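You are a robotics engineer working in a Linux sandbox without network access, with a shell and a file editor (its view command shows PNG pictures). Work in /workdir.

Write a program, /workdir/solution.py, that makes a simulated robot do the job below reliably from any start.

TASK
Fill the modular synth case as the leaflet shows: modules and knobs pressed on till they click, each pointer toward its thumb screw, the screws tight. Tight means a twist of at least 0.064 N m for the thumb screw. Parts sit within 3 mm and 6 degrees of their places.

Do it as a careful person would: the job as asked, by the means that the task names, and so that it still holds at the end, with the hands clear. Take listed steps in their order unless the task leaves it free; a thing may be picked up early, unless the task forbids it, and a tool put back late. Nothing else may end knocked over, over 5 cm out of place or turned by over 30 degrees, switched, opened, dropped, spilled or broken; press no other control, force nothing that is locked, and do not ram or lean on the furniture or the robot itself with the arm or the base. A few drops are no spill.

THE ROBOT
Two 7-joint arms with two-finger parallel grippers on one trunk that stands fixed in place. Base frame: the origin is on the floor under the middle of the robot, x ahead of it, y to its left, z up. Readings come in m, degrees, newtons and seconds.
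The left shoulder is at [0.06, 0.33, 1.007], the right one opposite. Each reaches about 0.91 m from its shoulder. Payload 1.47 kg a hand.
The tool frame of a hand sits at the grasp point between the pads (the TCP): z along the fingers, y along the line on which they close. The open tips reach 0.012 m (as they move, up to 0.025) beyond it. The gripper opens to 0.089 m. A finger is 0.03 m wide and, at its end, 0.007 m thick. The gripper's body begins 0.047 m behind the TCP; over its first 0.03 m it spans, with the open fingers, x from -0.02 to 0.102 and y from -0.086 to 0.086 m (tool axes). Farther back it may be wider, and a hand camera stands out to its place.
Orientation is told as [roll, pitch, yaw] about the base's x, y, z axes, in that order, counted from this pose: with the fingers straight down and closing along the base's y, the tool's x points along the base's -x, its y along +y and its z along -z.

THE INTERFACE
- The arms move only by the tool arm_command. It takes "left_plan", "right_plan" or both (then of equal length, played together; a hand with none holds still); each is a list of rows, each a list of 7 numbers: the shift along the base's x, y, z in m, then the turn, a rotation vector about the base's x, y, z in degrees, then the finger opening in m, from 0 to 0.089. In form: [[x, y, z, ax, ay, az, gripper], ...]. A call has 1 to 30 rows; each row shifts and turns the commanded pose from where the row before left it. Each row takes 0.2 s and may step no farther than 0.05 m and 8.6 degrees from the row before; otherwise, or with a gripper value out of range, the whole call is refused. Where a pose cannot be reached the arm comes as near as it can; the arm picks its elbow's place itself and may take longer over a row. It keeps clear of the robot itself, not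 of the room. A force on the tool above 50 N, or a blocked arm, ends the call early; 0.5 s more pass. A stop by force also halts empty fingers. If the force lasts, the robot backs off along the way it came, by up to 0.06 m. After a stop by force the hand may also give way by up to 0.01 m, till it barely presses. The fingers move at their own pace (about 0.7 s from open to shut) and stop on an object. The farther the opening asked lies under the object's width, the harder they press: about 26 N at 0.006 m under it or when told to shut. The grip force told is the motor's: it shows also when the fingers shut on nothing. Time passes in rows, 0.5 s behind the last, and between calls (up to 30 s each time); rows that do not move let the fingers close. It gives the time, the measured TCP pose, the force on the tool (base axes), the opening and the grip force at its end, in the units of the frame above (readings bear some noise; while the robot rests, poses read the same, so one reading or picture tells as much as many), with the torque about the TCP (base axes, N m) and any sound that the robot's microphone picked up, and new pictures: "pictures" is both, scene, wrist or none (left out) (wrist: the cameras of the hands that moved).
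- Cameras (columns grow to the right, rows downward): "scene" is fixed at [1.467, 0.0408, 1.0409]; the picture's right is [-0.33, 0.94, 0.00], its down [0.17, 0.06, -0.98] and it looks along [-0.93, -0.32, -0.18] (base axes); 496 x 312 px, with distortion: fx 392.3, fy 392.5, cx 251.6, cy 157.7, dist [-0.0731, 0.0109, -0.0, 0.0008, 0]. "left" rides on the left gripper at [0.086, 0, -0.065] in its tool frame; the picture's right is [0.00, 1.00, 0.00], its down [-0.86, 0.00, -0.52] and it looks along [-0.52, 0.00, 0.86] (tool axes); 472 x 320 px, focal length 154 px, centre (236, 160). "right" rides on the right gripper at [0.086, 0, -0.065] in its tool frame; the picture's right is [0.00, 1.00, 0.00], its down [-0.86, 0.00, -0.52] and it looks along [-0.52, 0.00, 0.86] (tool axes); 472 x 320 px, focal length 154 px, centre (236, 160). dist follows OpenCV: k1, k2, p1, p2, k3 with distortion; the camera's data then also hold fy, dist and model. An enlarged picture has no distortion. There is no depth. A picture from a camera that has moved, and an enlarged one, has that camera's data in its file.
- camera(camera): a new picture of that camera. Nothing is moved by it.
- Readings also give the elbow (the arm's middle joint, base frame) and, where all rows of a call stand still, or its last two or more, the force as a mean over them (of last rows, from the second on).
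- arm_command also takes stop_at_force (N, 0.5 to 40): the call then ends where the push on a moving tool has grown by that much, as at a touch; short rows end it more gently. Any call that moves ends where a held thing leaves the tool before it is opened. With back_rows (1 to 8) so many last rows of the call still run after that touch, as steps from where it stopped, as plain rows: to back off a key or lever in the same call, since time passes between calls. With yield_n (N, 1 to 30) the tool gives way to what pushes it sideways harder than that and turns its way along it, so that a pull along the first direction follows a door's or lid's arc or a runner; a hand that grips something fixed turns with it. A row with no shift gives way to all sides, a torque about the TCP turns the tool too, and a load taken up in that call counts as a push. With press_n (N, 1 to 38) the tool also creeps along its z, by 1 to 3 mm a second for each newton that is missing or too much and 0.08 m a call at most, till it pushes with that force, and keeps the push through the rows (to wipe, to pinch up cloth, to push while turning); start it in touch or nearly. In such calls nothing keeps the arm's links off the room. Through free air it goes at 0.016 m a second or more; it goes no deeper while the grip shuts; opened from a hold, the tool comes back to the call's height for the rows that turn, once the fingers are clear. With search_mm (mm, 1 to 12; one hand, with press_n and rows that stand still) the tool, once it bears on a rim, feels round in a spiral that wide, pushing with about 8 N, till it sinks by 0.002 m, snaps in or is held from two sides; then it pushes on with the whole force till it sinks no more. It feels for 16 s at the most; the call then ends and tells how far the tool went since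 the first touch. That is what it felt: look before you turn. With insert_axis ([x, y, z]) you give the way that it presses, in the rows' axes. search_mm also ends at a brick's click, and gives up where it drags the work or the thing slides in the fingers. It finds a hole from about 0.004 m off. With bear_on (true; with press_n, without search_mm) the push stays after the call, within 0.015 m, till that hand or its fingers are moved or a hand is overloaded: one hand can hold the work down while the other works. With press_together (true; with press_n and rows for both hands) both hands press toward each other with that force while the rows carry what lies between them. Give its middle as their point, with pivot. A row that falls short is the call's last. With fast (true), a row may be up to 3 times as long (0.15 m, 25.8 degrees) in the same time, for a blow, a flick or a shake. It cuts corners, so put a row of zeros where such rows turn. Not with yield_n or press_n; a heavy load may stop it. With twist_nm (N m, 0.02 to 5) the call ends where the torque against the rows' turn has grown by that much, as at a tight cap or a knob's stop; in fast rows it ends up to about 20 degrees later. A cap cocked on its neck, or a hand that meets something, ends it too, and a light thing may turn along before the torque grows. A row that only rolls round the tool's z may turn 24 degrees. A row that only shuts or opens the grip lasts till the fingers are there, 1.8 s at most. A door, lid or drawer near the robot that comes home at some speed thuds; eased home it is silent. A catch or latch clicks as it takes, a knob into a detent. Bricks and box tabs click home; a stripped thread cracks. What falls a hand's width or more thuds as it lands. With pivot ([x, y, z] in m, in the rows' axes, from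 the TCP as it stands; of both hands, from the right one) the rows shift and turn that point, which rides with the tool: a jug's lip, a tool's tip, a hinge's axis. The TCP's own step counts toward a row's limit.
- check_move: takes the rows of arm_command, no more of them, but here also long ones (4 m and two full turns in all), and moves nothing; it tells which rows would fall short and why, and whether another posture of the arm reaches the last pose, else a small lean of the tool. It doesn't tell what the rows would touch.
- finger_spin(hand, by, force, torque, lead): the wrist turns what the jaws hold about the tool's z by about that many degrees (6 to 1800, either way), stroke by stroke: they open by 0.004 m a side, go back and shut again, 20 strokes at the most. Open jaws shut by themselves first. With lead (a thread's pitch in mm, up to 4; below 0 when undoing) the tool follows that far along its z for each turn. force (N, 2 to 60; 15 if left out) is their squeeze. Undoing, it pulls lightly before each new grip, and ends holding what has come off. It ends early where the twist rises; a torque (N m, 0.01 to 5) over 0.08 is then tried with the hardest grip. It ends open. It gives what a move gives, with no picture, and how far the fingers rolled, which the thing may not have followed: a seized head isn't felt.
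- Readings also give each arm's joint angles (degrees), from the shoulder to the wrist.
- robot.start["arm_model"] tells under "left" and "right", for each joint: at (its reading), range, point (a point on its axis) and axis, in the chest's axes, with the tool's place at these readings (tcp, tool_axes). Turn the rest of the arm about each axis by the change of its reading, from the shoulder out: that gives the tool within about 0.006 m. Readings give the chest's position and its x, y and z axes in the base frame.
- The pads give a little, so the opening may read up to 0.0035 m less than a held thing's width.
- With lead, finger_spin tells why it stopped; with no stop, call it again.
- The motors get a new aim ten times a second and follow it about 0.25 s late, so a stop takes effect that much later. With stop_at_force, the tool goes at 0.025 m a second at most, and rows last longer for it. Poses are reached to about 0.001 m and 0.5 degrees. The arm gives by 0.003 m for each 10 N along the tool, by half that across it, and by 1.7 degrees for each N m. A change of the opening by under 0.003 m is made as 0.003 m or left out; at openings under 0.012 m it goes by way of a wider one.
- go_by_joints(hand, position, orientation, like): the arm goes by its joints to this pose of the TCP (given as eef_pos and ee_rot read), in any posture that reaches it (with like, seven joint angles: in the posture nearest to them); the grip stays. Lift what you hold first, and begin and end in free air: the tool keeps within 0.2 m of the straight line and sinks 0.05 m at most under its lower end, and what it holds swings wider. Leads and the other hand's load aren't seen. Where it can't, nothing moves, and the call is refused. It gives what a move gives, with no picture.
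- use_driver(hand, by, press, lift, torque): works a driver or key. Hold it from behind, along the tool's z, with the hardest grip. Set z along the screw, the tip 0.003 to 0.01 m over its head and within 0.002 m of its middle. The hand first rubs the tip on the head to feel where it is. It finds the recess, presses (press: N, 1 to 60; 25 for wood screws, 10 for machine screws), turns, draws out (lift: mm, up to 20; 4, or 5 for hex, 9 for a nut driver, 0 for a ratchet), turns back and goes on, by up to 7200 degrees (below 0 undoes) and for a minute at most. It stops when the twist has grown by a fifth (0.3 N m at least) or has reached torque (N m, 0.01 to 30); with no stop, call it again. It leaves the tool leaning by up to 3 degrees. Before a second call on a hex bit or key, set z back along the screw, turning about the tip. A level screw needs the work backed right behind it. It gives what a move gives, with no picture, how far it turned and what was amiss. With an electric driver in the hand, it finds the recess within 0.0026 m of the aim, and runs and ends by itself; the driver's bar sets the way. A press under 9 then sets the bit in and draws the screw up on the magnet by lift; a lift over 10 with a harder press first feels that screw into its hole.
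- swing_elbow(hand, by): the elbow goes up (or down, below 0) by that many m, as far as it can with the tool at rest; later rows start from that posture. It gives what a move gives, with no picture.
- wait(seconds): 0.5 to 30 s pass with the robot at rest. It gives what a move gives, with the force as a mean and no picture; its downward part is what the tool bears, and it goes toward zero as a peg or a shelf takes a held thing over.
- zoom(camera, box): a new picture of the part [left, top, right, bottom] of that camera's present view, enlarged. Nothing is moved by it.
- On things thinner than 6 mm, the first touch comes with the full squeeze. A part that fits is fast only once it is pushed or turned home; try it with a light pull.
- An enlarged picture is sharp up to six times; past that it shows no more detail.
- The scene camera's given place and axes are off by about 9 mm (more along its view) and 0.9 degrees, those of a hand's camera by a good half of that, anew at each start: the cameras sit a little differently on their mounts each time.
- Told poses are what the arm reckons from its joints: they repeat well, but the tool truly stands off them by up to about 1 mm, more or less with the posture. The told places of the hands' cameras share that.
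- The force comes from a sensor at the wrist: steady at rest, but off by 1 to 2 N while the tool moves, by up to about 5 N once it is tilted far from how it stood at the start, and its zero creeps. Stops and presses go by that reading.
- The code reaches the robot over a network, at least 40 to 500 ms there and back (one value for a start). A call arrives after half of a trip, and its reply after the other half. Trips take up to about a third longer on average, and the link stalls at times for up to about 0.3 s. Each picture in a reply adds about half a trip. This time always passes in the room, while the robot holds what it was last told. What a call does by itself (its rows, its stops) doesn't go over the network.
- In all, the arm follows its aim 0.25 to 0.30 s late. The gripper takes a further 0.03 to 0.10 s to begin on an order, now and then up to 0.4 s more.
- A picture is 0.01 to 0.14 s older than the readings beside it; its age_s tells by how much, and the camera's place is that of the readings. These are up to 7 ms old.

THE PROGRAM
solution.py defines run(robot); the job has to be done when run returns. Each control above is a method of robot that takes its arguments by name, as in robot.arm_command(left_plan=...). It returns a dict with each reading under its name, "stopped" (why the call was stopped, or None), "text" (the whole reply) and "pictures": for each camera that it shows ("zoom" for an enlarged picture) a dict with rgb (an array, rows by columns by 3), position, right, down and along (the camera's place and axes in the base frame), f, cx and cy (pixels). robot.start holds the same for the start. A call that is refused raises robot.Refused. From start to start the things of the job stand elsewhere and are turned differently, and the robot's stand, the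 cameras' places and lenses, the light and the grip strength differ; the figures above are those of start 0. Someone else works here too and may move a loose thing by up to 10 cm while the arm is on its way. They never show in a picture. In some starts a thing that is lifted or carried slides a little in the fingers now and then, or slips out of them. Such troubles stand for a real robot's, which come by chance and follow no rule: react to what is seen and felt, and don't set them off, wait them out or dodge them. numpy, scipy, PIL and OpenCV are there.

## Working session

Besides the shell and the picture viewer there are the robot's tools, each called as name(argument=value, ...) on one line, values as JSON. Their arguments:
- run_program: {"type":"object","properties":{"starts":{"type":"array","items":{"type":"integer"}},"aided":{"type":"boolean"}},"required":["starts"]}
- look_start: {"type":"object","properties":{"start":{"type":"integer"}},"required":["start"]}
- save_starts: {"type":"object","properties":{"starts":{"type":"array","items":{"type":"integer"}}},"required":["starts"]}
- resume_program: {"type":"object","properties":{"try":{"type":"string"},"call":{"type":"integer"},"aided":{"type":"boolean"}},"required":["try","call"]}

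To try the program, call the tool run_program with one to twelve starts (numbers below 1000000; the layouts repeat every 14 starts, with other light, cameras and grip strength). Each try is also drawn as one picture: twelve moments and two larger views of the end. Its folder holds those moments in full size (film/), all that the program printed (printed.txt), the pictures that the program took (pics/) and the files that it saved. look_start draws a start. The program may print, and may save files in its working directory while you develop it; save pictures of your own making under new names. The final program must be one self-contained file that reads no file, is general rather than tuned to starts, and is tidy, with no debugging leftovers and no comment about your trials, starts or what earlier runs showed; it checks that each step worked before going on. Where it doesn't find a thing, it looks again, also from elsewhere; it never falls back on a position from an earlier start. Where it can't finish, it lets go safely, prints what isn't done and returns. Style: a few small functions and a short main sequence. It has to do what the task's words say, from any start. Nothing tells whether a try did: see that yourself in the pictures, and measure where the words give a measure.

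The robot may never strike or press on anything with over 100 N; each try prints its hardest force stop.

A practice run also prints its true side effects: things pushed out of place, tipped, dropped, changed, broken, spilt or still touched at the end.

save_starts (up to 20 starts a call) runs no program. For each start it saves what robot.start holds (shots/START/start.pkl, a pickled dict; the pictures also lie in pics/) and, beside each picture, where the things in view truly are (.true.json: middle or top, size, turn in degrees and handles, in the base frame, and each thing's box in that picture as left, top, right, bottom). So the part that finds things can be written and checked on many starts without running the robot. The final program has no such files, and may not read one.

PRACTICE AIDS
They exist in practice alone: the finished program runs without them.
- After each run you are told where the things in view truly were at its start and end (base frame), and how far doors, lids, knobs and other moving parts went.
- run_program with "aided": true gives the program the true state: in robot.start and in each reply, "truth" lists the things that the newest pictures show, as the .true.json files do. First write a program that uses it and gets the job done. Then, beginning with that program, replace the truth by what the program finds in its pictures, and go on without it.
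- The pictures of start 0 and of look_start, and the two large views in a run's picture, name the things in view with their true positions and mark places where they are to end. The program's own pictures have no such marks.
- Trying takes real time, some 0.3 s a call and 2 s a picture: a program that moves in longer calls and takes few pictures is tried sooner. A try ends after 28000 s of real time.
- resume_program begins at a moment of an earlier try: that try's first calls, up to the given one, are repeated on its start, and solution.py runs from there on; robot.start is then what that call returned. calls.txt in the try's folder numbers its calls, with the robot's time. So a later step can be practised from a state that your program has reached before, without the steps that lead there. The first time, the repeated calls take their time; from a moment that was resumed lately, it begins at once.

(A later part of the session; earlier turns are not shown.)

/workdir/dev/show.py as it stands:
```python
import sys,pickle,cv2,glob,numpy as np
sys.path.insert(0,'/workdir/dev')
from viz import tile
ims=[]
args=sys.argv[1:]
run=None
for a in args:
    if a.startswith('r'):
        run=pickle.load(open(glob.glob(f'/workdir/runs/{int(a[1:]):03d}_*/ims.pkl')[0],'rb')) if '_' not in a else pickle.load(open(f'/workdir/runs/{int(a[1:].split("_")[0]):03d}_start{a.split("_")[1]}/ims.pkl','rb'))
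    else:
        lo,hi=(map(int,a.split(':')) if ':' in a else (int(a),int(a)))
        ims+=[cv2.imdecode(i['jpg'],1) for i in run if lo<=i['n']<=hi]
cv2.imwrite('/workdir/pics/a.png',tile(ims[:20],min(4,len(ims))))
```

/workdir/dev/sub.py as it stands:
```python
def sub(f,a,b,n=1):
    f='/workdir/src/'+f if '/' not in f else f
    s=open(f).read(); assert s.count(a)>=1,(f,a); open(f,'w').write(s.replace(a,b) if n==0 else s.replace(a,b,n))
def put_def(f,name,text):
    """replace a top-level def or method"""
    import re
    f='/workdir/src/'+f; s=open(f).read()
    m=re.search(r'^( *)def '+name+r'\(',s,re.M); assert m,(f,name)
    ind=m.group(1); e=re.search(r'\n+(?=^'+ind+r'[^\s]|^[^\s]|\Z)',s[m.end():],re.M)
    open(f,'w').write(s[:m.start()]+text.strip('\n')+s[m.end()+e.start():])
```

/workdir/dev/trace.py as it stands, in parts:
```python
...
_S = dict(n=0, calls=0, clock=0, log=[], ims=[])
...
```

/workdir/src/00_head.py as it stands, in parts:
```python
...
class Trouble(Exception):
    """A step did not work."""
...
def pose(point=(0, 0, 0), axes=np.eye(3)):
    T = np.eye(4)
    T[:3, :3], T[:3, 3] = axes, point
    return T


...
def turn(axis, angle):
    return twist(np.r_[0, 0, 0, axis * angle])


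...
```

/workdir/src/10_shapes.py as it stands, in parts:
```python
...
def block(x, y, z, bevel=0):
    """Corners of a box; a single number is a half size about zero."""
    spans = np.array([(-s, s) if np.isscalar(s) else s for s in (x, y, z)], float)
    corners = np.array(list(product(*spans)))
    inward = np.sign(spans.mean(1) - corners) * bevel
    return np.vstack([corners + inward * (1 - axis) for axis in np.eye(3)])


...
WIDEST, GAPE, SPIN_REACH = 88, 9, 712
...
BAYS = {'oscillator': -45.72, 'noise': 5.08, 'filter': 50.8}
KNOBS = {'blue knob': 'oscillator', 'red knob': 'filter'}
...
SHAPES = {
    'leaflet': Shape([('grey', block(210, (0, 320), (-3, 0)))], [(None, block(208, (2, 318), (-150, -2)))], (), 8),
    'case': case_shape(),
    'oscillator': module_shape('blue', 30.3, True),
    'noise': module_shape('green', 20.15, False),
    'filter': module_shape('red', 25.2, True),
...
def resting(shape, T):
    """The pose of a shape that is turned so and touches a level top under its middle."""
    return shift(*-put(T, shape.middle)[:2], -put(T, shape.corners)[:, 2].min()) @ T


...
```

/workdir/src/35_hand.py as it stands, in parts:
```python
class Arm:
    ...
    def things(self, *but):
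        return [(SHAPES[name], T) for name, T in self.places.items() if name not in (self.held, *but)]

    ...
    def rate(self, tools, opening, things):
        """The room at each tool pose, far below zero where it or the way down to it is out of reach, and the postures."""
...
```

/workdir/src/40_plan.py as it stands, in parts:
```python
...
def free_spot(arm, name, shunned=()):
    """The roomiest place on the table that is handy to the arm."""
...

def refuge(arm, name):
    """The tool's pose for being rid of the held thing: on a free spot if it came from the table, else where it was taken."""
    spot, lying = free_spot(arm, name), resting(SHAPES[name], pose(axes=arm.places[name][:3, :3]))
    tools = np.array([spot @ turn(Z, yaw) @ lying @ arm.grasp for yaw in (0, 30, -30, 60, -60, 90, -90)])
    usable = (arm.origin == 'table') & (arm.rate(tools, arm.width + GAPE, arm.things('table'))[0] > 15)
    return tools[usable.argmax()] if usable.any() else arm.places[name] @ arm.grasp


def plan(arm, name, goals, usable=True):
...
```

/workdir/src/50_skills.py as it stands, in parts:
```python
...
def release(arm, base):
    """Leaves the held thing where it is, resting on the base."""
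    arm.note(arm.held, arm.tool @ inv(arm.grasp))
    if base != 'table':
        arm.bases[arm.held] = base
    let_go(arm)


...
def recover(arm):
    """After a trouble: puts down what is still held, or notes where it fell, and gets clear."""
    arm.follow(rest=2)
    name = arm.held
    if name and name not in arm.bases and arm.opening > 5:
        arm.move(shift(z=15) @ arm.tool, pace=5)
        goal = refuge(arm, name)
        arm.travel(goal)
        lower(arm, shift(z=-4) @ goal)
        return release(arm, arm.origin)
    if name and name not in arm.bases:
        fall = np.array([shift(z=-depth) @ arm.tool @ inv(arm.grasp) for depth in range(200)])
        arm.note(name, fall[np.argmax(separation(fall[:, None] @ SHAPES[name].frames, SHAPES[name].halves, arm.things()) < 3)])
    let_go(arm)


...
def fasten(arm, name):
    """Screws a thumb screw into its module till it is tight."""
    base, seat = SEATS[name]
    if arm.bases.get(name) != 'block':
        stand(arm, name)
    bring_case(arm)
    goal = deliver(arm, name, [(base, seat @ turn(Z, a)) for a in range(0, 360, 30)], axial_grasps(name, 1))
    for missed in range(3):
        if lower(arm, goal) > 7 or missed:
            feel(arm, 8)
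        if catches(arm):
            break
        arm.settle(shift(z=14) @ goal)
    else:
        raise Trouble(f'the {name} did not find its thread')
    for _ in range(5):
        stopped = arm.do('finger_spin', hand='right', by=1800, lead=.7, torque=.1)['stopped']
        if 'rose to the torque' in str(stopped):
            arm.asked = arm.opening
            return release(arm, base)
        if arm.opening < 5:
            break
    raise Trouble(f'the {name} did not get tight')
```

```bash
cd /workdir/dev && python - <<'E'
from sub import *
put_def('40_plan.py','refuge','''
def refuge(arm, name):
    """What to put the held thing down on, and the tool's pose for that: a free spot, unless it came out of the block."""
    spot, lying = free_spot(arm, name), resting(SHAPES[name], pose(axes=arm.places[name][:3, :3]))
    tools = np.array([spot @ turn(Z, yaw) @ lying @ arm.grasp for yaw in (0, 30, -30, 60, -60, 90, -90)])
    usable = (arm.origin != 'block') & (arm.rate(tools, arm.width + GAPE, arm.things('table'))[0] > 15)
    return ('table', tools[usable.argmax()]) if usable.any() else (arm.origin, arm.places[name] @ arm.grasp)
''')
sub('50_skills.py',"goal = refuge(arm, name)","base, goal = refuge(arm, name)")
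sub('50_skills.py',"return release(arm, arm.origin)","return release(arm, base)")
E
cat > skew.py <<'E'


# ---- injected: knobs set on askew, holds doubted
_deliver, _check_hold, _K = deliver, check_hold, dict(seen=set())
def _rng(): return _K.setdefault('rng', np.random.default_rng(int(_time.time() * 1000) % 2 ** 31))
def deliver(arm, name, goals, usable=True):
    if name in KNOBS and goals[0][0] in BAYS and name not in _K['seen']:
        _K['seen'].add(name); a = _rng().choice([-1, 1]) * _rng().uniform(5, 16)
        _S.setdefault('troubles', []).append(f"[{_S['calls']}] SKEW {a:.0f}")
        goals = [(b, T @ turn(Z, a)) for b, T in goals]
    return _deliver(arm, name, goals, usable)
def check_hold(arm):
    _check_hold(arm)
    key = 'hold ' + arm.held
    if key not in _K['seen'] and arm.origin in BAYS and _rng().random() < .3:
        _K['seen'].add(key)
        _S.setdefault('troubles', []).append(f"[{_S['calls']}] DOUBT {arm.held} {arm.origin}")
        raise Trouble('doubt')
E
cd .. && ./build.sh dev/trace.py dev/skew.py; cp -r src src_v11; cd dev; (OMP_NUM_THREADS=1 nohup python mc.py 100 140 > /tmp/mc_c.txt 2>&1 &)
```

```text
loads
```

run_program(starts=[720,721,722,723,724,725])

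```text
start 720: the program ran to its end; ended at 2332 s after 1089 calls; force stops 0; side effects: none; picture: runs/048_start720/film.png
truly, at the start (base frame, m): modular synth case middle [0.748, -0.2, 0.752], turned -168.0 degrees; oscillator module middle [0.553, -0.169, 0.756], turned 177.0 degrees; noise module middle [0.929, -0.27, 0.756], turned 180.0 degrees; filter module middle [0.491, 0.006, 0.756], turned 157.0 degrees; thumb screw middle [0.532, -0.349, 0.738], turned -129.0 degrees; thumb screw middle [0.578, -0.329, 0.738], turned 161.0 degrees; thumb screw middle [0.718, -0.078, 0.738], turned -29.0 degrees; blue knob middle [0.703, -0.348, 0.738], turned -123.0 degrees; red knob middle [0.419, -0.259, 0.738], turned 69.0 degrees; modular synth leaflet middle [0.69, -0.484, 0.863], turned 180.0 degrees; screw block middle [0.525, -0.272, 0.738], turned 180.0 degrees
truly, at the end (base frame, m): modular synth case middle [0.695, -0.16, 0.752], turned -169.0 degrees; oscillator module middle [0.74, -0.151, 0.764], turned -168.0 degrees; noise module middle [0.69, -0.161, 0.764], turned -169.0 degrees; filter module middle [0.646, -0.17, 0.764], turned -168.0 degrees; thumb screw middle [0.751, -0.206, 0.773], turned 108.0 degrees; thumb screw middle [0.701, -0.216, 0.773], turned 76.0 degrees; thumb screw middle [0.657, -0.225, 0.773], turned -30.0 degrees; blue knob middle [0.744, -0.169, 0.781], turned -169.0 degrees; red knob middle [0.649, -0.188, 0.781], turned -169.0 degrees; screw block middle [0.525, -0.274, 0.738], turned -179.0 degrees; modular synth leaflet middle [0.69, -0.484, 0.863], turned 180.0 degrees
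{'oscillator': [0.3, 0.3, 0.5], 'noise': [-0.2, -0.2, 0.4], 'filter': [-0.5, -0.0, -0.4], 'screw 1': [0.8, 0.2, 0.1], 'screw 2': [0.8, -1.0, 0.3], 'screw 3': [0.7, -0.8, 0.7], 'blue knob': [1.4, 0.2, -0.5], 'red knob': [0.6, -0.4, -0.7]}
troubles: ['[221] a move was stopped in row 6 : the held thing left the tool', '[312] the screw 3 was not found', '[409] the screw 3 was not found', '[545] a move was stopped in row 5 : the held thing left the tool', '[886] SKEW 12', '[985] SKEW 8'] clock 2331.9 calls 1089
MB 606

start 721: the program ran to its end; ended at 1833 s after 745 calls; force stops 0; side effects: none; picture: runs/048_start721/film.png
truly, at the start (base frame, m): modular synth case middle [0.77, -0.239, 0.752], turned -92.0 degrees; oscillator module middle [0.568, -0.139, 0.756], turned 3.0 degrees; noise module middle [0.906, -0.2, 0.75], turned -7.0 degrees; filter module middle [0.471, -0.165, 0.756], turned 165.0 degrees; thumb screw middle [0.478, -0.323, 0.738], turned 15.0 degrees; thumb screw middle [0.631, -0.186, 0.738], turned 101.0 degrees; thumb screw middle [0.69, -0.072, 0.738], turned 136.0 degrees; blue knob middle [0.521, -0.347, 0.738], turned 7.0 degrees; red knob middle [0.665, -0.142, 0.738], turned -16.0 degrees; screw block middle [0.525, -0.272, 0.738], turned 180.0 degrees; modular synth leaflet middle [0.69, -0.484, 0.863], turned 180.0 degrees
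truly, at the end (base frame, m): modular synth case middle [0.694, -0.254, 0.752], turned -90.0 degrees; oscillator module middle [0.694, -0.208, 0.764], turned -90.0 degrees; noise module middle [0.694, -0.259, 0.764], turned -90.0 degrees; filter module middle [0.693, -0.304, 0.764], turned -90.0 degrees; thumb screw middle [0.75, -0.208, 0.773], turned 89.0 degrees; thumb screw middle [0.75, -0.259, 0.773], turned -129.0 degrees; thumb screw middle [0.749, -0.305, 0.773], turned 86.0 degrees; blue knob middle [0.712, -0.208, 0.781], turned -91.0 degrees; red knob middle [0.711, -0.304, 0.781], turned -91.0 degrees; screw block middle [0.525, -0.272, 0.738], turned -180.0 degrees; modular synth leaflet middle [0.69, -0.484, 0.863], turned 180.0 degrees
{'oscillator': [0.1, 0.3, 0.1], 'noise': [-0.1, 0.1, 0.6], 'filter': [-0.1, 0.3, 0.1], 'screw 1': [0.2, -0.1, -0.5], 'screw 2': [0.9, 0.3, 1.0], 'screw 3': [0.8, -0.4, -0.8], 'blue knob': [1.4, -0.6, -0.7], 'red knob': [1.7, 0.0, -0.3]}
troubles: ['[243] the screw 2 is no longer where it was', '[552] SKEW -7', '[654] SKEW -12'] clock 1833.1 calls 745
MB 242

start 722: the program ran to its end; ended at 1593 s after 729 calls; force stops 0; side effects: none; picture: runs/048_start722/film.png
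truly, at the start (base frame, m): modular synth case middle [0.726, -0.079, 0.752], turned 77.0 degrees; oscillator module middle [0.583, -0.073, 0.756], turned 176.0 degrees; noise module middle [0.87, -0.296, 0.75], turned 112.0 degrees; filter module middle [0.458, -0.156, 0.756], turned 170.0 degrees; thumb screw middle [0.556, 0.036, 0.738], turned 178.0 degrees; thumb screw middle [0.632, -0.282, 0.738], turned -8.0 degrees; thumb screw middle [0.761, -0.349, 0.738], turned -48.0 degrees; blue knob middle [0.726, -0.268, 0.738], turned 171.0 degrees; red knob middle [0.626, -0.339, 0.738], turned 124.0 degrees; screw block middle [0.525, -0.272, 0.738], turned 180.0 degrees; modular synth leaflet middle [0.7, -0.484, 0.863], turned 180.0 degrees
truly, at the end (base frame, m): modular synth case middle [0.724, -0.08, 0.752], turned 78.0 degrees; oscillator module middle [0.715, -0.125, 0.764], turned 78.0 degrees; noise module middle [0.725, -0.075, 0.765], turned 78.0 degrees; filter module middle [0.735, -0.03, 0.764], turned 78.0 degrees; thumb screw middle [0.68, -0.019, 0.773], turned 87.0 degrees; thumb screw middle [0.66, -0.113, 0.773], turned 106.0 degrees; thumb screw middle [0.671, -0.063, 0.773], turned 116.0 degrees; blue knob middle [0.697, -0.121, 0.781], turned 79.0 degrees; red knob middle [0.717, -0.026, 0.781], turned 77.0 degrees; screw block middle [0.525, -0.272, 0.738], turned 180.0 degrees; modular synth leaflet middle [0.7, -0.484, 0.863], turned 180.0 degrees
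{'oscillator': [-0.3, 0.2, 0.4], 'noise': [0.5, 0.1, -0.1], 'filter': [-0.2, 0.2, -0.3], 'screw 1': [0.8, 1.3, -1.4], 'screw 2': [-0.2, -0.5, -0.4], 'screw 3': [0.3, -0.6, -0.8], 'blue knob': [1.4, 0.0, 0.1], 'red knob': [0.3, -0.0, -0.2]}
troubles: ['[543] SKEW 12', '[560] the blue knob does not sit well in the fingers', '[622] SKEW 11', '[667] the red knob did not click'] clock 1593.1 calls 729
MB 590

start 723: the program ran to its end; ended at 1853 s after 787 calls; force stops 0; side effects: none; picture: runs/048_start723/film.png
truly, at the start (base frame, m): modular synth case middle [0.738, -0.287, 0.752], turned 180.0 degrees; oscillator module middle [0.566, -0.255, 0.756], turned -180.0 degrees; noise module middle [0.919, -0.25, 0.75], turned 6.0 degrees; filter module middle [0.493, -0.234, 0.756], turned -179.0 degrees; thumb screw middle [0.731, -0.411, 0.738], turned 6.0 degrees; thumb screw middle [0.664, -0.411, 0.738], turned -109.0 degrees; thumb screw middle [0.536, -0.44, 0.738], turned -113.0 degrees; blue knob middle [0.614, -0.442, 0.738], turned 61.0 degrees; red knob middle [0.698, -0.061, 0.738], turned -40.0 degrees; screw block middle [0.525, -0.372, 0.738], turned 180.0 degrees; modular synth leaflet middle [0.688, -0.578, 0.863], turned 178.0 degrees
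truly, at the end (base frame, m): modular synth case middle [0.712, -0.278, 0.752], turned -180.0 degrees; oscillator module middle [0.758, -0.278, 0.764], turned 180.0 degrees; noise module middle [0.707, -0.278, 0.764], turned -180.0 degrees; filter module middle [0.662, -0.278, 0.764], turned -179.0 degrees; thumb screw middle [0.758, -0.334, 0.773], turned 98.0 degrees; thumb screw middle [0.707, -0.334, 0.773], turned 105.0 degrees; thumb screw middle [0.662, -0.334, 0.773], turned 122.0 degrees; blue knob middle [0.758, -0.296, 0.781], turned -177.0 degrees; red knob middle [0.662, -0.296, 0.781], turned -180.0 degrees; screw block middle [0.525, -0.372, 0.738], turned -180.0 degrees
{'oscillator': [-0.2, -0.1, -0.3], 'noise': [-0.5, 0.2, 0.0], 'filter': [0.1, -0.1, 0.4], 'screw 1': [0.8, -1.2, -0.4], 'screw 2': [0.5, -0.1, -0.3], 'screw 3': [0.9, -0.6, 1.1], 'blue knob': [1.0, -1.5, 2.9], 'red knob': [-0.0, -0.0, -0.4]}
troubles: ['[563] SKEW -16', '[656] SKEW 15', '[726] DOUBT red knob filter', '[726] doubt'] clock 1852.9 calls 787
MB 539

start 724: the program ran to its end; ended at 3185 s after 1657 calls; force stops 0; side effects: none; picture: runs/048_start724/film.png
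truly, at the start (base frame, m): modular synth case middle [0.748, -0.183, 0.752], turned -74.0 degrees; oscillator module middle [0.575, -0.165, 0.756], turned -164.0 degrees; noise module middle [0.911, -0.333, 0.756], turned -170.0 degrees; filter module middle [0.48, -0.261, 0.756], turned 175.0 degrees; thumb screw middle [0.784, -0.343, 0.738], turned -92.0 degrees; thumb screw middle [0.486, -0.443, 0.738], turned 58.0 degrees; thumb screw middle [0.416, -0.295, 0.738], turned 70.0 degrees; blue knob middle [0.436, -0.161, 0.738], turned -79.0 degrees; red knob middle [0.682, -0.382, 0.738], turned 86.0 degrees; screw block middle [0.525, -0.372, 0.738], turned 180.0 degrees; modular synth leaflet middle [0.69, -0.584, 0.863], turned 180.0 degrees
truly, at the end (base frame, m): modular synth case middle [0.685, -0.176, 0.752], turned -75.0 degrees; oscillator module middle [0.673, -0.132, 0.764], turned -75.0 degrees; noise module middle [0.687, -0.181, 0.764], turned -75.0 degrees; filter module middle [0.699, -0.225, 0.764], turned -75.0 degrees; thumb screw middle [0.753, -0.211, 0.773], turned 113.0 degrees; thumb screw middle [0.727, -0.118, 0.773], turned -84.0 degrees; thumb screw middle [0.741, -0.167, 0.773], turned -143.0 degrees; blue knob middle [0.691, -0.128, 0.781], turned -75.0 degrees; red knob middle [0.716, -0.22, 0.781], turned -74.0 degrees; screw block middle [0.525, -0.372, 0.738], turned -180.0 degrees
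{'oscillator': [-0.1, 0.1, 0.3], 'noise': [-0.3, 0.1, 0.3], 'filter': [-0.3, 0.3, 0.4], 'screw 1': [0.5, 0.7, 0.1], 'screw 2': [1.2, -0.4, 0.4], 'screw 3': [1.4, 0.2, 0.0], 'blue knob': [1.3, 0.1, -0.0], 'red knob': [0.4, 0.6, 1.0]}
troubles: ['[118] the oscillator is no longer where it was', '[387] the hand met something on its way to the screw 1', '[415] the hand met something on its way to the screw 1', '[443] the hand met something on its way to the screw 1', '[487] the hand met something on its way to the screw 1', '[513] the hand met something on its way to the screw 1', '[556] the hand met something on its way to the screw 1', '[583] the hand met something on its way to the screw 1', '[610] the hand met something on its way to the screw 1', '[638] the hand met something on its way to the screw 1', '[664] the hand met something on its way to the screw 1', '[709] the hand met something on its way to the screw 1', '[735] the hand met something on its way to the screw 1', '[945] the screw 2 is no longer where it was', '[967] the screw 2 is no longer where it was', '[987] the screw 2 is no longer where it was', '[1061] a move was stopped in row 5 : the held thing left the tool', '[1281] SKEW 14', '[1377] SKEW 15', '[1393] a move was stopped in row 5 : the held thing left the tool', '[1488] the red knob does not sit well in the fingers'] clock 3185.1 calls 1657
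MB 603

start 725: the program ran to its end; ended at 1489 s after 665 calls; force stops 0; side effects: none; picture: runs/048_start725/film.png
truly, at the start (base frame, m): modular synth case middle [0.687, -0.316, 0.752], turned 88.0 degrees; oscillator module middle [0.671, -0.089, 0.756], turned -177.0 degrees; noise module middle [0.882, -0.22, 0.75], turned 51.0 degrees; filter module middle [0.545, -0.163, 0.756], turned -179.0 degrees; thumb screw middle [0.432, -0.412, 0.738], turned 162.0 degrees; thumb screw middle [0.498, -0.425, 0.738], turned 116.0 degrees; thumb screw middle [0.552, -0.31, 0.738], turned -13.0 degrees; blue knob middle [0.545, -0.431, 0.738], turned -17.0 degrees; red knob middle [0.545, -0.272, 0.738], turned 171.0 degrees; screw block middle [0.525, -0.372, 0.738], turned 180.0 degrees; modular synth leaflet middle [0.704, -0.57, 0.863], turned 178.0 degrees
truly, at the end (base frame, m): modular synth case middle [0.685, -0.317, 0.752], turned 88.0 degrees; oscillator module middle [0.684, -0.362, 0.764], turned 89.0 degrees; noise module middle [0.685, -0.312, 0.764], turned 89.0 degrees; filter module middle [0.686, -0.266, 0.764], turned 88.0 degrees; thumb screw middle [0.628, -0.361, 0.773], turned 90.0 degrees; thumb screw middle [0.63, -0.264, 0.773], turned 115.0 degrees; thumb screw middle [0.629, -0.31, 0.773], turned 104.0 degrees; blue knob middle [0.666, -0.362, 0.781], turned 88.0 degrees; red knob middle [0.668, -0.265, 0.781], turned 88.0 degrees; screw block middle [0.525, -0.372, 0.738], turned -180.0 degrees
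{'oscillator': [0.1, 0.1, -0.3], 'noise': [-0.1, -0.1, 0.5], 'filter': [0.3, -0.4, -0.5], 'screw 1': [0.1, -0.2, 0.2], 'screw 2': [-0.1, 0.0, -0.1], 'screw 3': [0.8, -0.3, 0.1], 'blue knob': [2.1, 0.0, 0.1], 'red knob': [1.8, 0.2, -0.5]}
troubles: ['[479] SKEW 6', '[572] SKEW -16'] clock 1488.6 calls 665
MB 536
```

```bash
cd /workdir && cat > dev/tv.sh <<'E'
#!/bin/bash
# tv.sh run start from to [width]: compact trace
awk -F'[][ ]' -v a=$3 -v b=$4 '$2>=a && $2<=b' /workdir/runs/$(printf %03d $1)_start$2/trace.txt | grep -v "SWING\|go_by\|yield_n\|let_go" | sed 's/  */ /g; s/| heard: None //; s/arm_command//; s/ T \[[^]]*\]//; s/ q \[[^]]*\]//; s/ {}$//; s/stopped in row//; s/ t[0-9]*\]/]/' | cut -c1-${5:-140}
E
chmod +x dev/tv.sh; dev/tv.sh 48 724 335 490; cat /tmp/mc_c.txt | grep -c OK; grep "FAIL\|!\|Error" /tmp/mc_c.txt | cut -c1-200
```

```text
[342] fit 138 screw 2 0.97 [ 416.5 -295.2 736.9] d [-0. -0.9 0.2 -0. 0. -0.2]
[343] *  {'stop_at_force': 3} | stop:  10 : touch F [-0.5, -0.3, 0.9] p [0.4238, -0.2774, 0.7575] w 0.0248
[357] fit 139 screw 2 held 0.87 [ 525.7 -372.2 780.6] d [0. 0.1 0.4 1.5 0.2 0.2]
[360] fit 140 block 0.97 [ 525.1 -372.4 736.7] d [-0.4 -0.8 -0.1 0. -0. 0. ]
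[361] fit 141 screw 2 held 0.88 [ 525.3 -373.3 770.6] d [ 0.1 -1.5 -2. -2.2 -0.4 1.4]
[363] *  {'stop_at_force': 3} | stop:  6 : touch F [1.7, -0.9, -2.0] p [0.5264, -0.3541, 0.7761] w 0.0161
[364] *  {'stop_at_force': 3} | stop:  2 : touch F [1.7, -1.0, -1.9] p [0.5263, -0.354, 0.7761] w 0.0161
[367] stand screw 1
[367] locate block
[374] fit 142 block 1.00 [ 525.4 -371.5 736.6] d [ 0.3 0.9 -0. -0. 0. -0. ]
[374] locate screw 1
[376] fit 143 screw 1 0.86 [ 486.5 -442.9 736.6] d [ 0.2 0.4 0.1 0. -0. -0.1]
[376] plan screw 1 w16 c0.35 t10@-122 > t75@-90 block [ 489.4 -354.1 769.4] True 6.2s
[386] fit 144 screw 1 0.95 [ 486.3 -443.9 736.8] d [-0.2 -1. 0.2 -0. 0. -0.2]
[387] *  {'stop_at_force': 3} | stop:  7 : touch F [-0.1, -0.3, 0.7] p [0.4973, -0.4271, 0.7703] w 0.0248
[387] !! TROUBLE the hand met something on its way to the screw 1
[387] recover
[391] stand screw 1
[391] locate block
[400] fit 145 block 1.00 [ 525.4 -371.4 736.5] d [-0. 0.1 -0.1 0. -0. 0. ]
[400] locate screw 1
[402] fit 146 screw 1 0.86 [ 486.5 -443.1 736.5] d [ 0.2 0.8 -0.4 0. -0. 0. ]
[402] plan screw 1 w16 c0.35 t10@-122 > t75@-90 block [ 489.4 -354. 769.3] True 2.5s
[414] fit 147 screw 1 0.94 [ 486.2 -444. 736.7] d [-0.4 -0.9 0.3 -0. 0. 0.1]
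[415] *  {'stop_at_force': 3} | stop:  7 : touch F [0.3, -0.4, 0.8] p [0.4971, -0.4265, 0.7698] w 0.0248
[415] !! TROUBLE the hand met something on its way to the screw 1
[415] recover
[419] stand screw 1
[419] locate block
[428] fit 148 block 1.00 [ 525.4 -371.5 736.6] d [-0. -0. 0.1 -0. -0. 0. ]
[428] locate screw 1
[430] fit 149 screw 1 0.87 [ 486.7 -443.3 736.6] d [ 0.5 0.7 -0.2 -0. 0. 0.2]
[430] plan screw 1 w16 c0.35 t10@-122 > t75@60 block [ 480.7 -386.7 769.4] True 1.3s
[442] fit 150 screw 1 0.93 [ 486.2 -444. 736.8] d [-0.5 -0.7 0.2 -0. 0. -0.2]
[443] *  {'stop_at_force': 3} | stop:  7 : touch F [-0.1, -0.5, 0.1] p [0.4961, -0.4262, 0.7694] w 0.0245
[443] !! TROUBLE the hand met something on its way to the screw 1
[443] recover
[447] stand screw 1
[447] locate block
[456] fit 151 block 1.00 [ 525.4 -371.3 736.6] d [ 0. 0.2 0. 0. 0. -0.1]
[456] locate screw 1
[458] fit 152 screw 1 0.86 [ 486.6 -443.2 736.9] d [ 0.4 0.8 0.1 0. -0. 0.1]
[458] tow screw 1
[466] *  {'stop_at_force': 3} | stop:  4 : touch F [0.2, -0.4, 0.5] p [0.4886, -0.44, 0.77] w 0.0
[467] *  {'stop_at_force': 20} | stop: F [0.3, -0.8, 5.4] p [0.5027, -0.4488, 0.7701] w 0.0
[470] locate screw 1
[476] fit 153 screw 1 0.88 [ 491.7 -446.4 736.5] d [-3.3 2.1 -0.3 0. -0. -0.1]
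[476] plan screw 1 w16 c0.35 t10@-122 > t75@-90 block [ 489.4 -353.8 769.4] True 1.3s
[486] fit 154 screw 1 0.94 [ 491.6 -447. 736.7] d [-0.1 -0.6 0.2 -0. 0. -0.4]
[487] *  {'stop_at_force': 3} | stop:  7 : touch F [-0.3, -0.2, 0.1] p [0.5019, -0.43, 0.7701] w 0.0248
[487] !! TROUBLE the hand met something on its way to the screw 1
[487] recover
28
```

```bash
cd /workdir && python dev/show.py r48_724 138:139 143:145 153:155 && dev/tv.sh 48 724 725 1000 | grep -v "locate\|recover\|block 1.00\|block 0.9" | head -70
```

```text
[734] fit 180 screw 1 0.95 [ 499.2 -451.8 737. ] d [-0.4 -0.7 0.2 -0. 0. 0.1]
[735] *  {'stop_at_force': 3} | stop:  7 : touch F [-0.8, 0.0, 0.7] p [0.5103, -0.4345, 0.7699] w 0.0248
[735] !! TROUBLE the hand met something on its way to the screw 1
[739] fasten screw 1
[739] stand screw 1
[750] fit 182 screw 1 0.91 [ 499.4 -451.3 737.1] d [ 0.1 0.5 0. 0. -0. -0.2]
[750] tow screw 1
[757] *  {'stop_at_force': 3} | stop:  5 : touch F [-0.9, -0.3, 0.5] p [0.5021, -0.4481, 0.77] w 0.0
[758] *  {'stop_at_force': 20} | stop: F [-1.5, -0.9, 5.9] p [0.4941, -0.4432, 0.7701] w 0.0
[767] fit 183 screw 1 0.89 [ 495.3 -448.4 736.5] d [ 0.7 0. -0.6 0. -0. -0.2]
[767] plan screw 1 w16 c0.35 t10@-123 > t75@-90 block [ 489.4 -354.2 769.3] True 1.7s
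[777] fit 184 screw 1 0.91 [ 494.5 -449.2 736.7] d [-0.7 -0.9 0.3 -0. 0. -0.4]
[778] *  {'stop_at_force': 3} | stop:  9 : touch F [-1.2, -0.2, 1.0] p [0.5055, -0.4315, 0.7572] w 0.0248
[793] fit 185 screw 1 held 0.92 [ 489.4 -371.7 779. ] d [ 0.1 0.1 -0.5 -0.3 -0.5 1.4]
[797] fit 187 screw 1 held 0.91 [ 489.6 -372.1 771.9] d [-0. 0.1 0.2 0.3 0. 0.2]
[803] bring_case
[813] fit 188 case 0.93 [ 748.7 -183. 750.7] d [-0.1 0.2 0.1 0. 0. 0. ]
[813] draw_case
[819] fit 189 noise 0.81 [ 749.3 -187.8 762.6] d [-0.5 0. 0. -0. 0. 0.1]
[822] *  {} | stop: F [10.2, -2.7, -1.0] p [0.6599, -0.1873, 0.799] w 0.026
[824] *  {'stop_at_force': 25} | stop:  6 : touch F [-4.1, -1.2, 2.1] p [0.6619, -0.1873, 0.7958] w 0.026
[832] fit 190 case 0.92 [ 686.3 -176.2 750.7] d [ 8.4 -5.7 0. -0. -0. -1.2]
[837] fit 191 screw 1 0.81 [ 489. -372.2 747.1] d [ 0. 0.2 0.1 -0. -0. 0.6]
[837] plan screw 1 w16 c0.67 t0@170 > t0@14 oscillator [ 728.8 -117.4 796.2] True 2.3s
[844] fit 192 screw 1 0.91 [ 488.4 -372.2 747.2] d [-0.6 -0.1 0.2 0. -0. 0.8]
[854] fit 193 screw 1 held 0.90 [ 728.6 -117.8 793.7] d [ 0.1 -0.1 0. 0. -0.1 1. ]
[856] fit 194 oscillator 0.77 [ 674.4 -133. 763. ] d [-0.3 -1.2 0.3 -0. 0. 0.1]
[857] fit 195 screw 1 held 0.92 [ 729.2 -117.4 794.8] d [ 0. 0. -0. 0. 0. -0.3]
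[859] *  {'stop_at_force': 3} | stop:  6 : touch F [0.0, 0.0, 0.8] p [0.7285, -0.1181, 0.8015] w 0.0161
[861] *  {'stop_at_force': 4} | stop:  4 : touch F [-0.8, -0.2, -0.1] p [0.7284, -0.1182, 0.8014] w 0.0161
[862] * finger_spin {'hand': 'right', 'by': 1800, 'lead': 0.7, 'torque': 0.1} | stop: F [-0.1, 0.0, 0.4] p [0.7283, -0.1181, 0.7985] w 0.024
[863] * finger_spin {'hand': 'right', 'by': 1800, 'lead': 0.7, 'torque': 0.1} | stop: the twist at the wrist rose to the torque asked for F 
[866] sits_well screw 1
[872] fit 196 case 0.94 [ 686. -176.4 750.6] d [-0.2 -0.3 -0.1 0. 0. 0.1]
[874] fit 197 screw 1 0.72 [ 728.7 -118.1 771.2] d [ 0.5 0.7 0.1 -0. 0. 0.1]
[874] fasten screw 2
[874] bring_case
[876] fit 198 case 0.93 [ 686.3 -176.4 750.8] d [ 0.2 0.1 0.2 -0. -0. 0. ]
[879] fit 199 screw 2 0.34 [ 524.9 -372.1 747. ] d [-0.1 0.2 -0. -0. -0. 0.1]
[884] fit 200 screw 2 0.36 [ 525.5 -372.6 747. ] d [ 0.5 -0.3 0. -0. 0. 0. ]
[897] fit 202 screw 2 0.37 [ 525.4 -371.3 747.1] d [ 0.2 0.2 0. -0. 0. -0.4]
[903] fit 203 screw 2 0.33 [ 525.3 -371.8 747.1] d [ 0. -0.3 -0. 0. -0. -0.2]
[908] fit 204 screw 2 0.30 [ 525.3 -371.8 747.1] d [ 0.1 -0.3 -0. 0. -0. -0. ]
[912] fit 205 screw 2 0.31 [ 525.1 -371.6 747.1] d [-0.1 -0.1 0. -0. 0. -0.2]
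[912] survey
[940] fit 206 screw 2 0.79 [ 536.4 -429.2 738.6] d [ -0.9 0.9 -0.5 18.1 179.1 -0. ]
[940] plan screw 2 w16 c0.67 t0@-50 > t0@15 noise [ 740.8 -166.6 796.3] True 1.2s
[945] fit 207 screw 2 0.39 [ 535.8 -429.3 738.6] d [-0.6 -0.1 0. -0. -0. 1. ]
[945] !! TROUBLE the screw 2 is no longer where it was
[949] fasten screw 2
[949] stand screw 2
[960] fit 209 screw 2 0.83 [ 536.5 -429.5 738. ] d [ 0.1 -0.3 -0.5 -0. 0. 1.3]
[960] plan screw 2 w16 c0.67 t0@-87 > t5@-90 block [ 525.2 -368.9 773.3] True 10.8s
[967] fit 210 screw 2 0.42 [ 536.3 -429.3 738. ] d [-0.1 0.2 0. -0. -0. 0.4]
[967] !! TROUBLE the screw 2 is no longer where it was
[971] fasten screw 2
[971] stand screw 2
[981] fit 212 screw 2 0.84 [ 536.4 -429.3 737.4] d [-0.1 0.2 -0.6 -0. -0. 1.2]
[981] plan screw 2 w16 c0.67 t0@-83 > t5@0 block [ 486.9 -371.6 773.5] True 10.6s
[987] fit 213 screw 2 0.39 [ 536.3 -428.9 737.4] d [-0.1 0.4 0. -0. -0. -0.6]
[987] !! TROUBLE the screw 2 is no longer where it was
[991] fasten screw 2
[991] stand screw 2
[1000] fit 215 screw 2 0.84 [ 536.3 -429.2 736.8] d [-0. 0.1 -0.7 -0. 0. 0.3]
[1000] tow screw 2
```

View /workdir/pics/a.png

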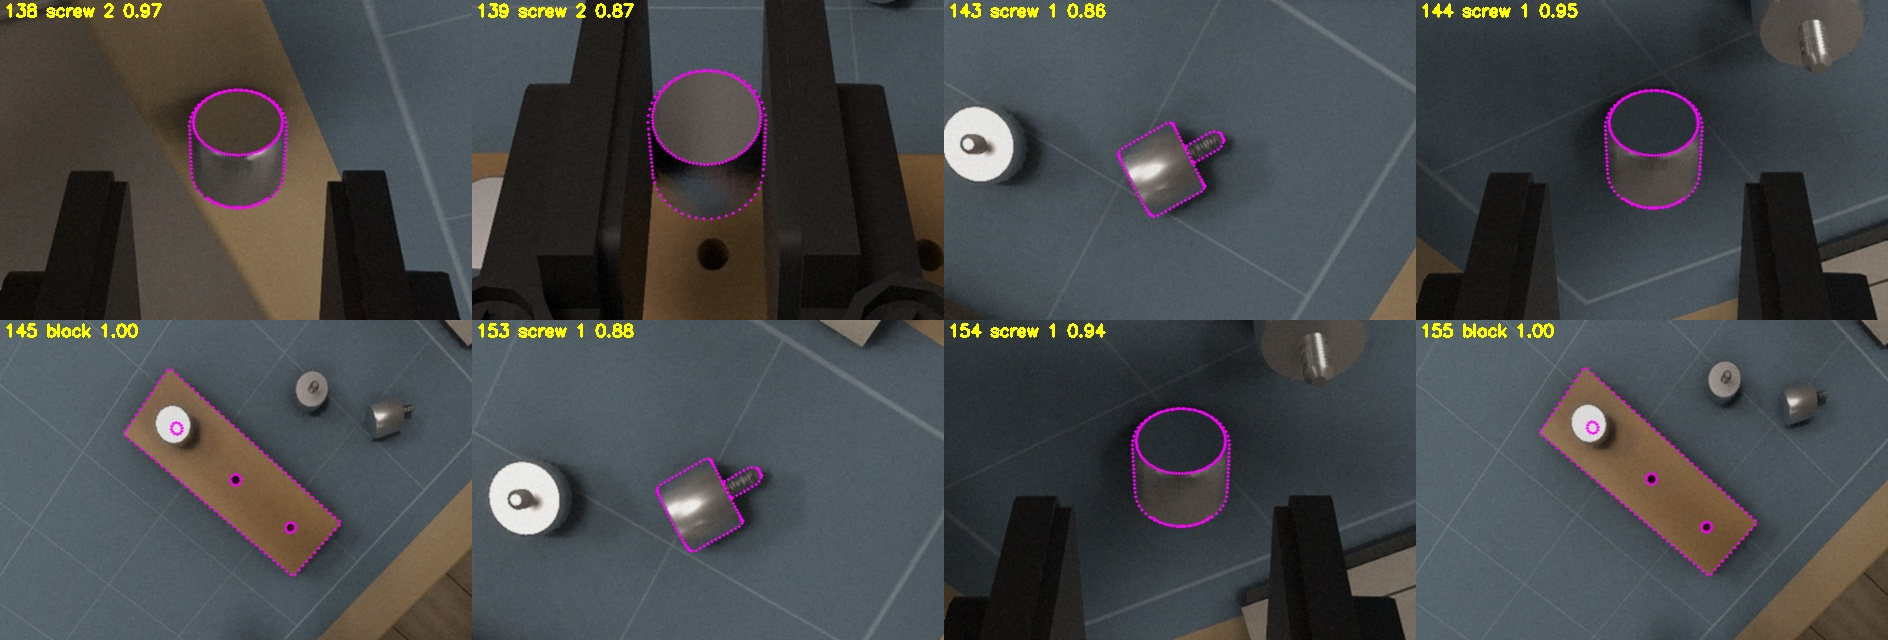

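```bash
cd /workdir && python dev/show.py r48_724 139:141 206:207 209:210 215:215 && dev/tv.sh 48 720 205 470 | grep -v "recover\|block 1.00\|block 0.9" | head -90
```

```text
[205] locate screw 3
[209] fit 120 screw 3 0.92 [717.8 -77.3 737.3] d [-0. 0.2 -0. 0. -0. 0. ]
[209] plan screw 3 w16 c0.99 t0@-30 > t0@0 table [531.3 -59.8 757.6] False 90.0s
[215] fit 121 screw 3 0.97 [717.6 -77.7 737.3] d [-0.1 -0.4 0. 0. 0. 0.2]
[221] *  {} | stop:  6 : the held thing left the tool F [0.4, -0.6, 0.0] p [0.6081, -0.0539, 0.782] w 0.0
[221] !! TROUBLE a move was  6 (right hand): the held thing left the tool; the commanded pose is now the measured one
[225] stand screw 3
[225] locate block
[230] locate screw 3
[235] fit 123 screw 3 0.33 [605. -78.3 737.3] d [ -0.1 -24. 0.6 -0.4 0.3 -100.7]
[240] fit 124 screw 3 0.24 [601.8 -66.3 739.9] d [ -3.3 -12. 3.2 -74.1 61.4 61.6]
[240] survey
[264] fit 125 screw 3 0.57 [495.4 -70.4 737.3] d [ -4.5 -0.4 -2.6 105. 40.4 107.3]
[269] fit 126 screw 3 0.55 [494.6 -72.7 737.4] d [ -5.3 -2.7 -2.5 105. 37.4 105.4]
[279] fit 127 screw 3 0.36 [ 954.4 -384.6 739.9] d [ -5.5 0.4 2.6 -36.9 104.9 -104.9]
[284] fit 128 screw 3 0.37 [ 951.4 -382.1 739.9] d [ -8.5 2.9 2.5 -55.2 87.6 -87.6]
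[287] fit 129 screw 3 0.43 [ 826.9 -126.5 777.1] d [ 9.4 6.1 -2.5 -90.1 46. -80.5]
[293] fit 130 screw 3 0.47 [ 826.4 -124.8 777. ] d [ 9. 7.7 -2.6 -41.9 -86.1 59.4]
[298] fit 131 screw 3 0.27 [354.8 84. 739.9] d [-0.1 1.5 0. -0. -0. -0.3]
[303] fit 132 screw 3 0.56 [377.1 101.3 737.3] d [ 22.2 18.8 -2.6 -65.2 77.5 80.8]
[308] fit 133 screw 3 0.44 [ 855.4 -233.9 777. ] d [ 17.9 -3.9 -2.6 90.7 -11.1 29.4]
[312] fit 134 screw 3 0.52 [ 843.4 -236.8 777.1] d [ 6. -6.8 -2.6 57.2 -72.9 -40.9]
[312] !! TROUBLE the screw 3 was not found
[316] stand screw 3
[316] locate block
[325] locate screw 3
[330] fit 136 screw 3 0.30 [594. -81.7 739.9] d [ -11.2 -27.4 3.2 -114.4 -37.2 -119.3]
[335] fit 137 screw 3 0.24 [601.3 -66.2 739.9] d [ -3.8 -11.9 3.2 -74.1 61.3 61.7]
[335] survey
[359] fit 138 screw 3 0.49 [492.9 -71. 740. ] d [ -7.1 -1. 0.1 -79.2 161.6 -0. ]
[364] fit 139 screw 3 0.58 [496.1 -72.2 737.3] d [ -3.8 -2.2 -2.6 105. 36.5 104.9]
[371] fit 140 screw 3 0.18 [352.6 80.6 739.9] d [ 0.2 0.6 -0. 0. -0. -0.1]
[376] fit 141 screw 3 0.52 [372.3 84.7 737.3] d [ 19.9 4.7 -2.6 -88.3 20.2 20.1]
[382] fit 142 screw 3 0.46 [ 827.3 -126.7 777. ] d [-2.6 3.3 -2.6 -7.6 89.8 7.6]
[386] fit 143 screw 3 0.44 [ 826.5 -124.9 777.1] d [ -3.4 5.1 -2.6 120.7 13.1 -120.7]
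[396] fit 144 screw 3 0.38 [ 961.6 -386.5 737.3] d [ 1.7 -1.5 0. 0. -0. -77.1]
[401] fit 145 screw 3 0.39 [ 953.9 -382.6 739.9] d [ -6. 2.5 2.6 -54.3 88.7 -88.7]
[405] fit 146 screw 3 0.47 [ 845.2 -236.5 777. ] d [ 7.7 -6.5 -2.6 82.5 -53.4 -70.4]
[409] fit 147 screw 3 0.47 [ 840.1 -230.6 777. ] d [ 2.7 -0.6 -2.6 87.9 19.2 -0.8]
[409] !! TROUBLE the screw 3 was not found
[413] stand screw 3
[413] locate block
[421] locate screw 3
[426] fit 149 screw 3 0.35 [607.3 -78.4 737.3] d [ 2.2 -24.1 0.6 -0.4 0.3 -99.7]
[431] fit 150 screw 3 0.21 [600.8 -66.6 739.9] d [ -4.3 -12.3 3.2 -74.2 61.3 61.8]
[431] survey
[455] fit 151 screw 3 0.56 [496.5 -70.9 737.4] d [ -3.4 -0.9 -2.5 112.9 24.9 112.5]
[460] fit 152 screw 3 0.62 [494.5 -71. 737.4] d [ -5.4 -0.9 -2.6 113.1 26.1 113.2]
[470] fit 153 screw 3 0.41 [ 953.6 -383.2 737.3] d [ -6.3 1.8 -0. -0. 0. -10.9]
```

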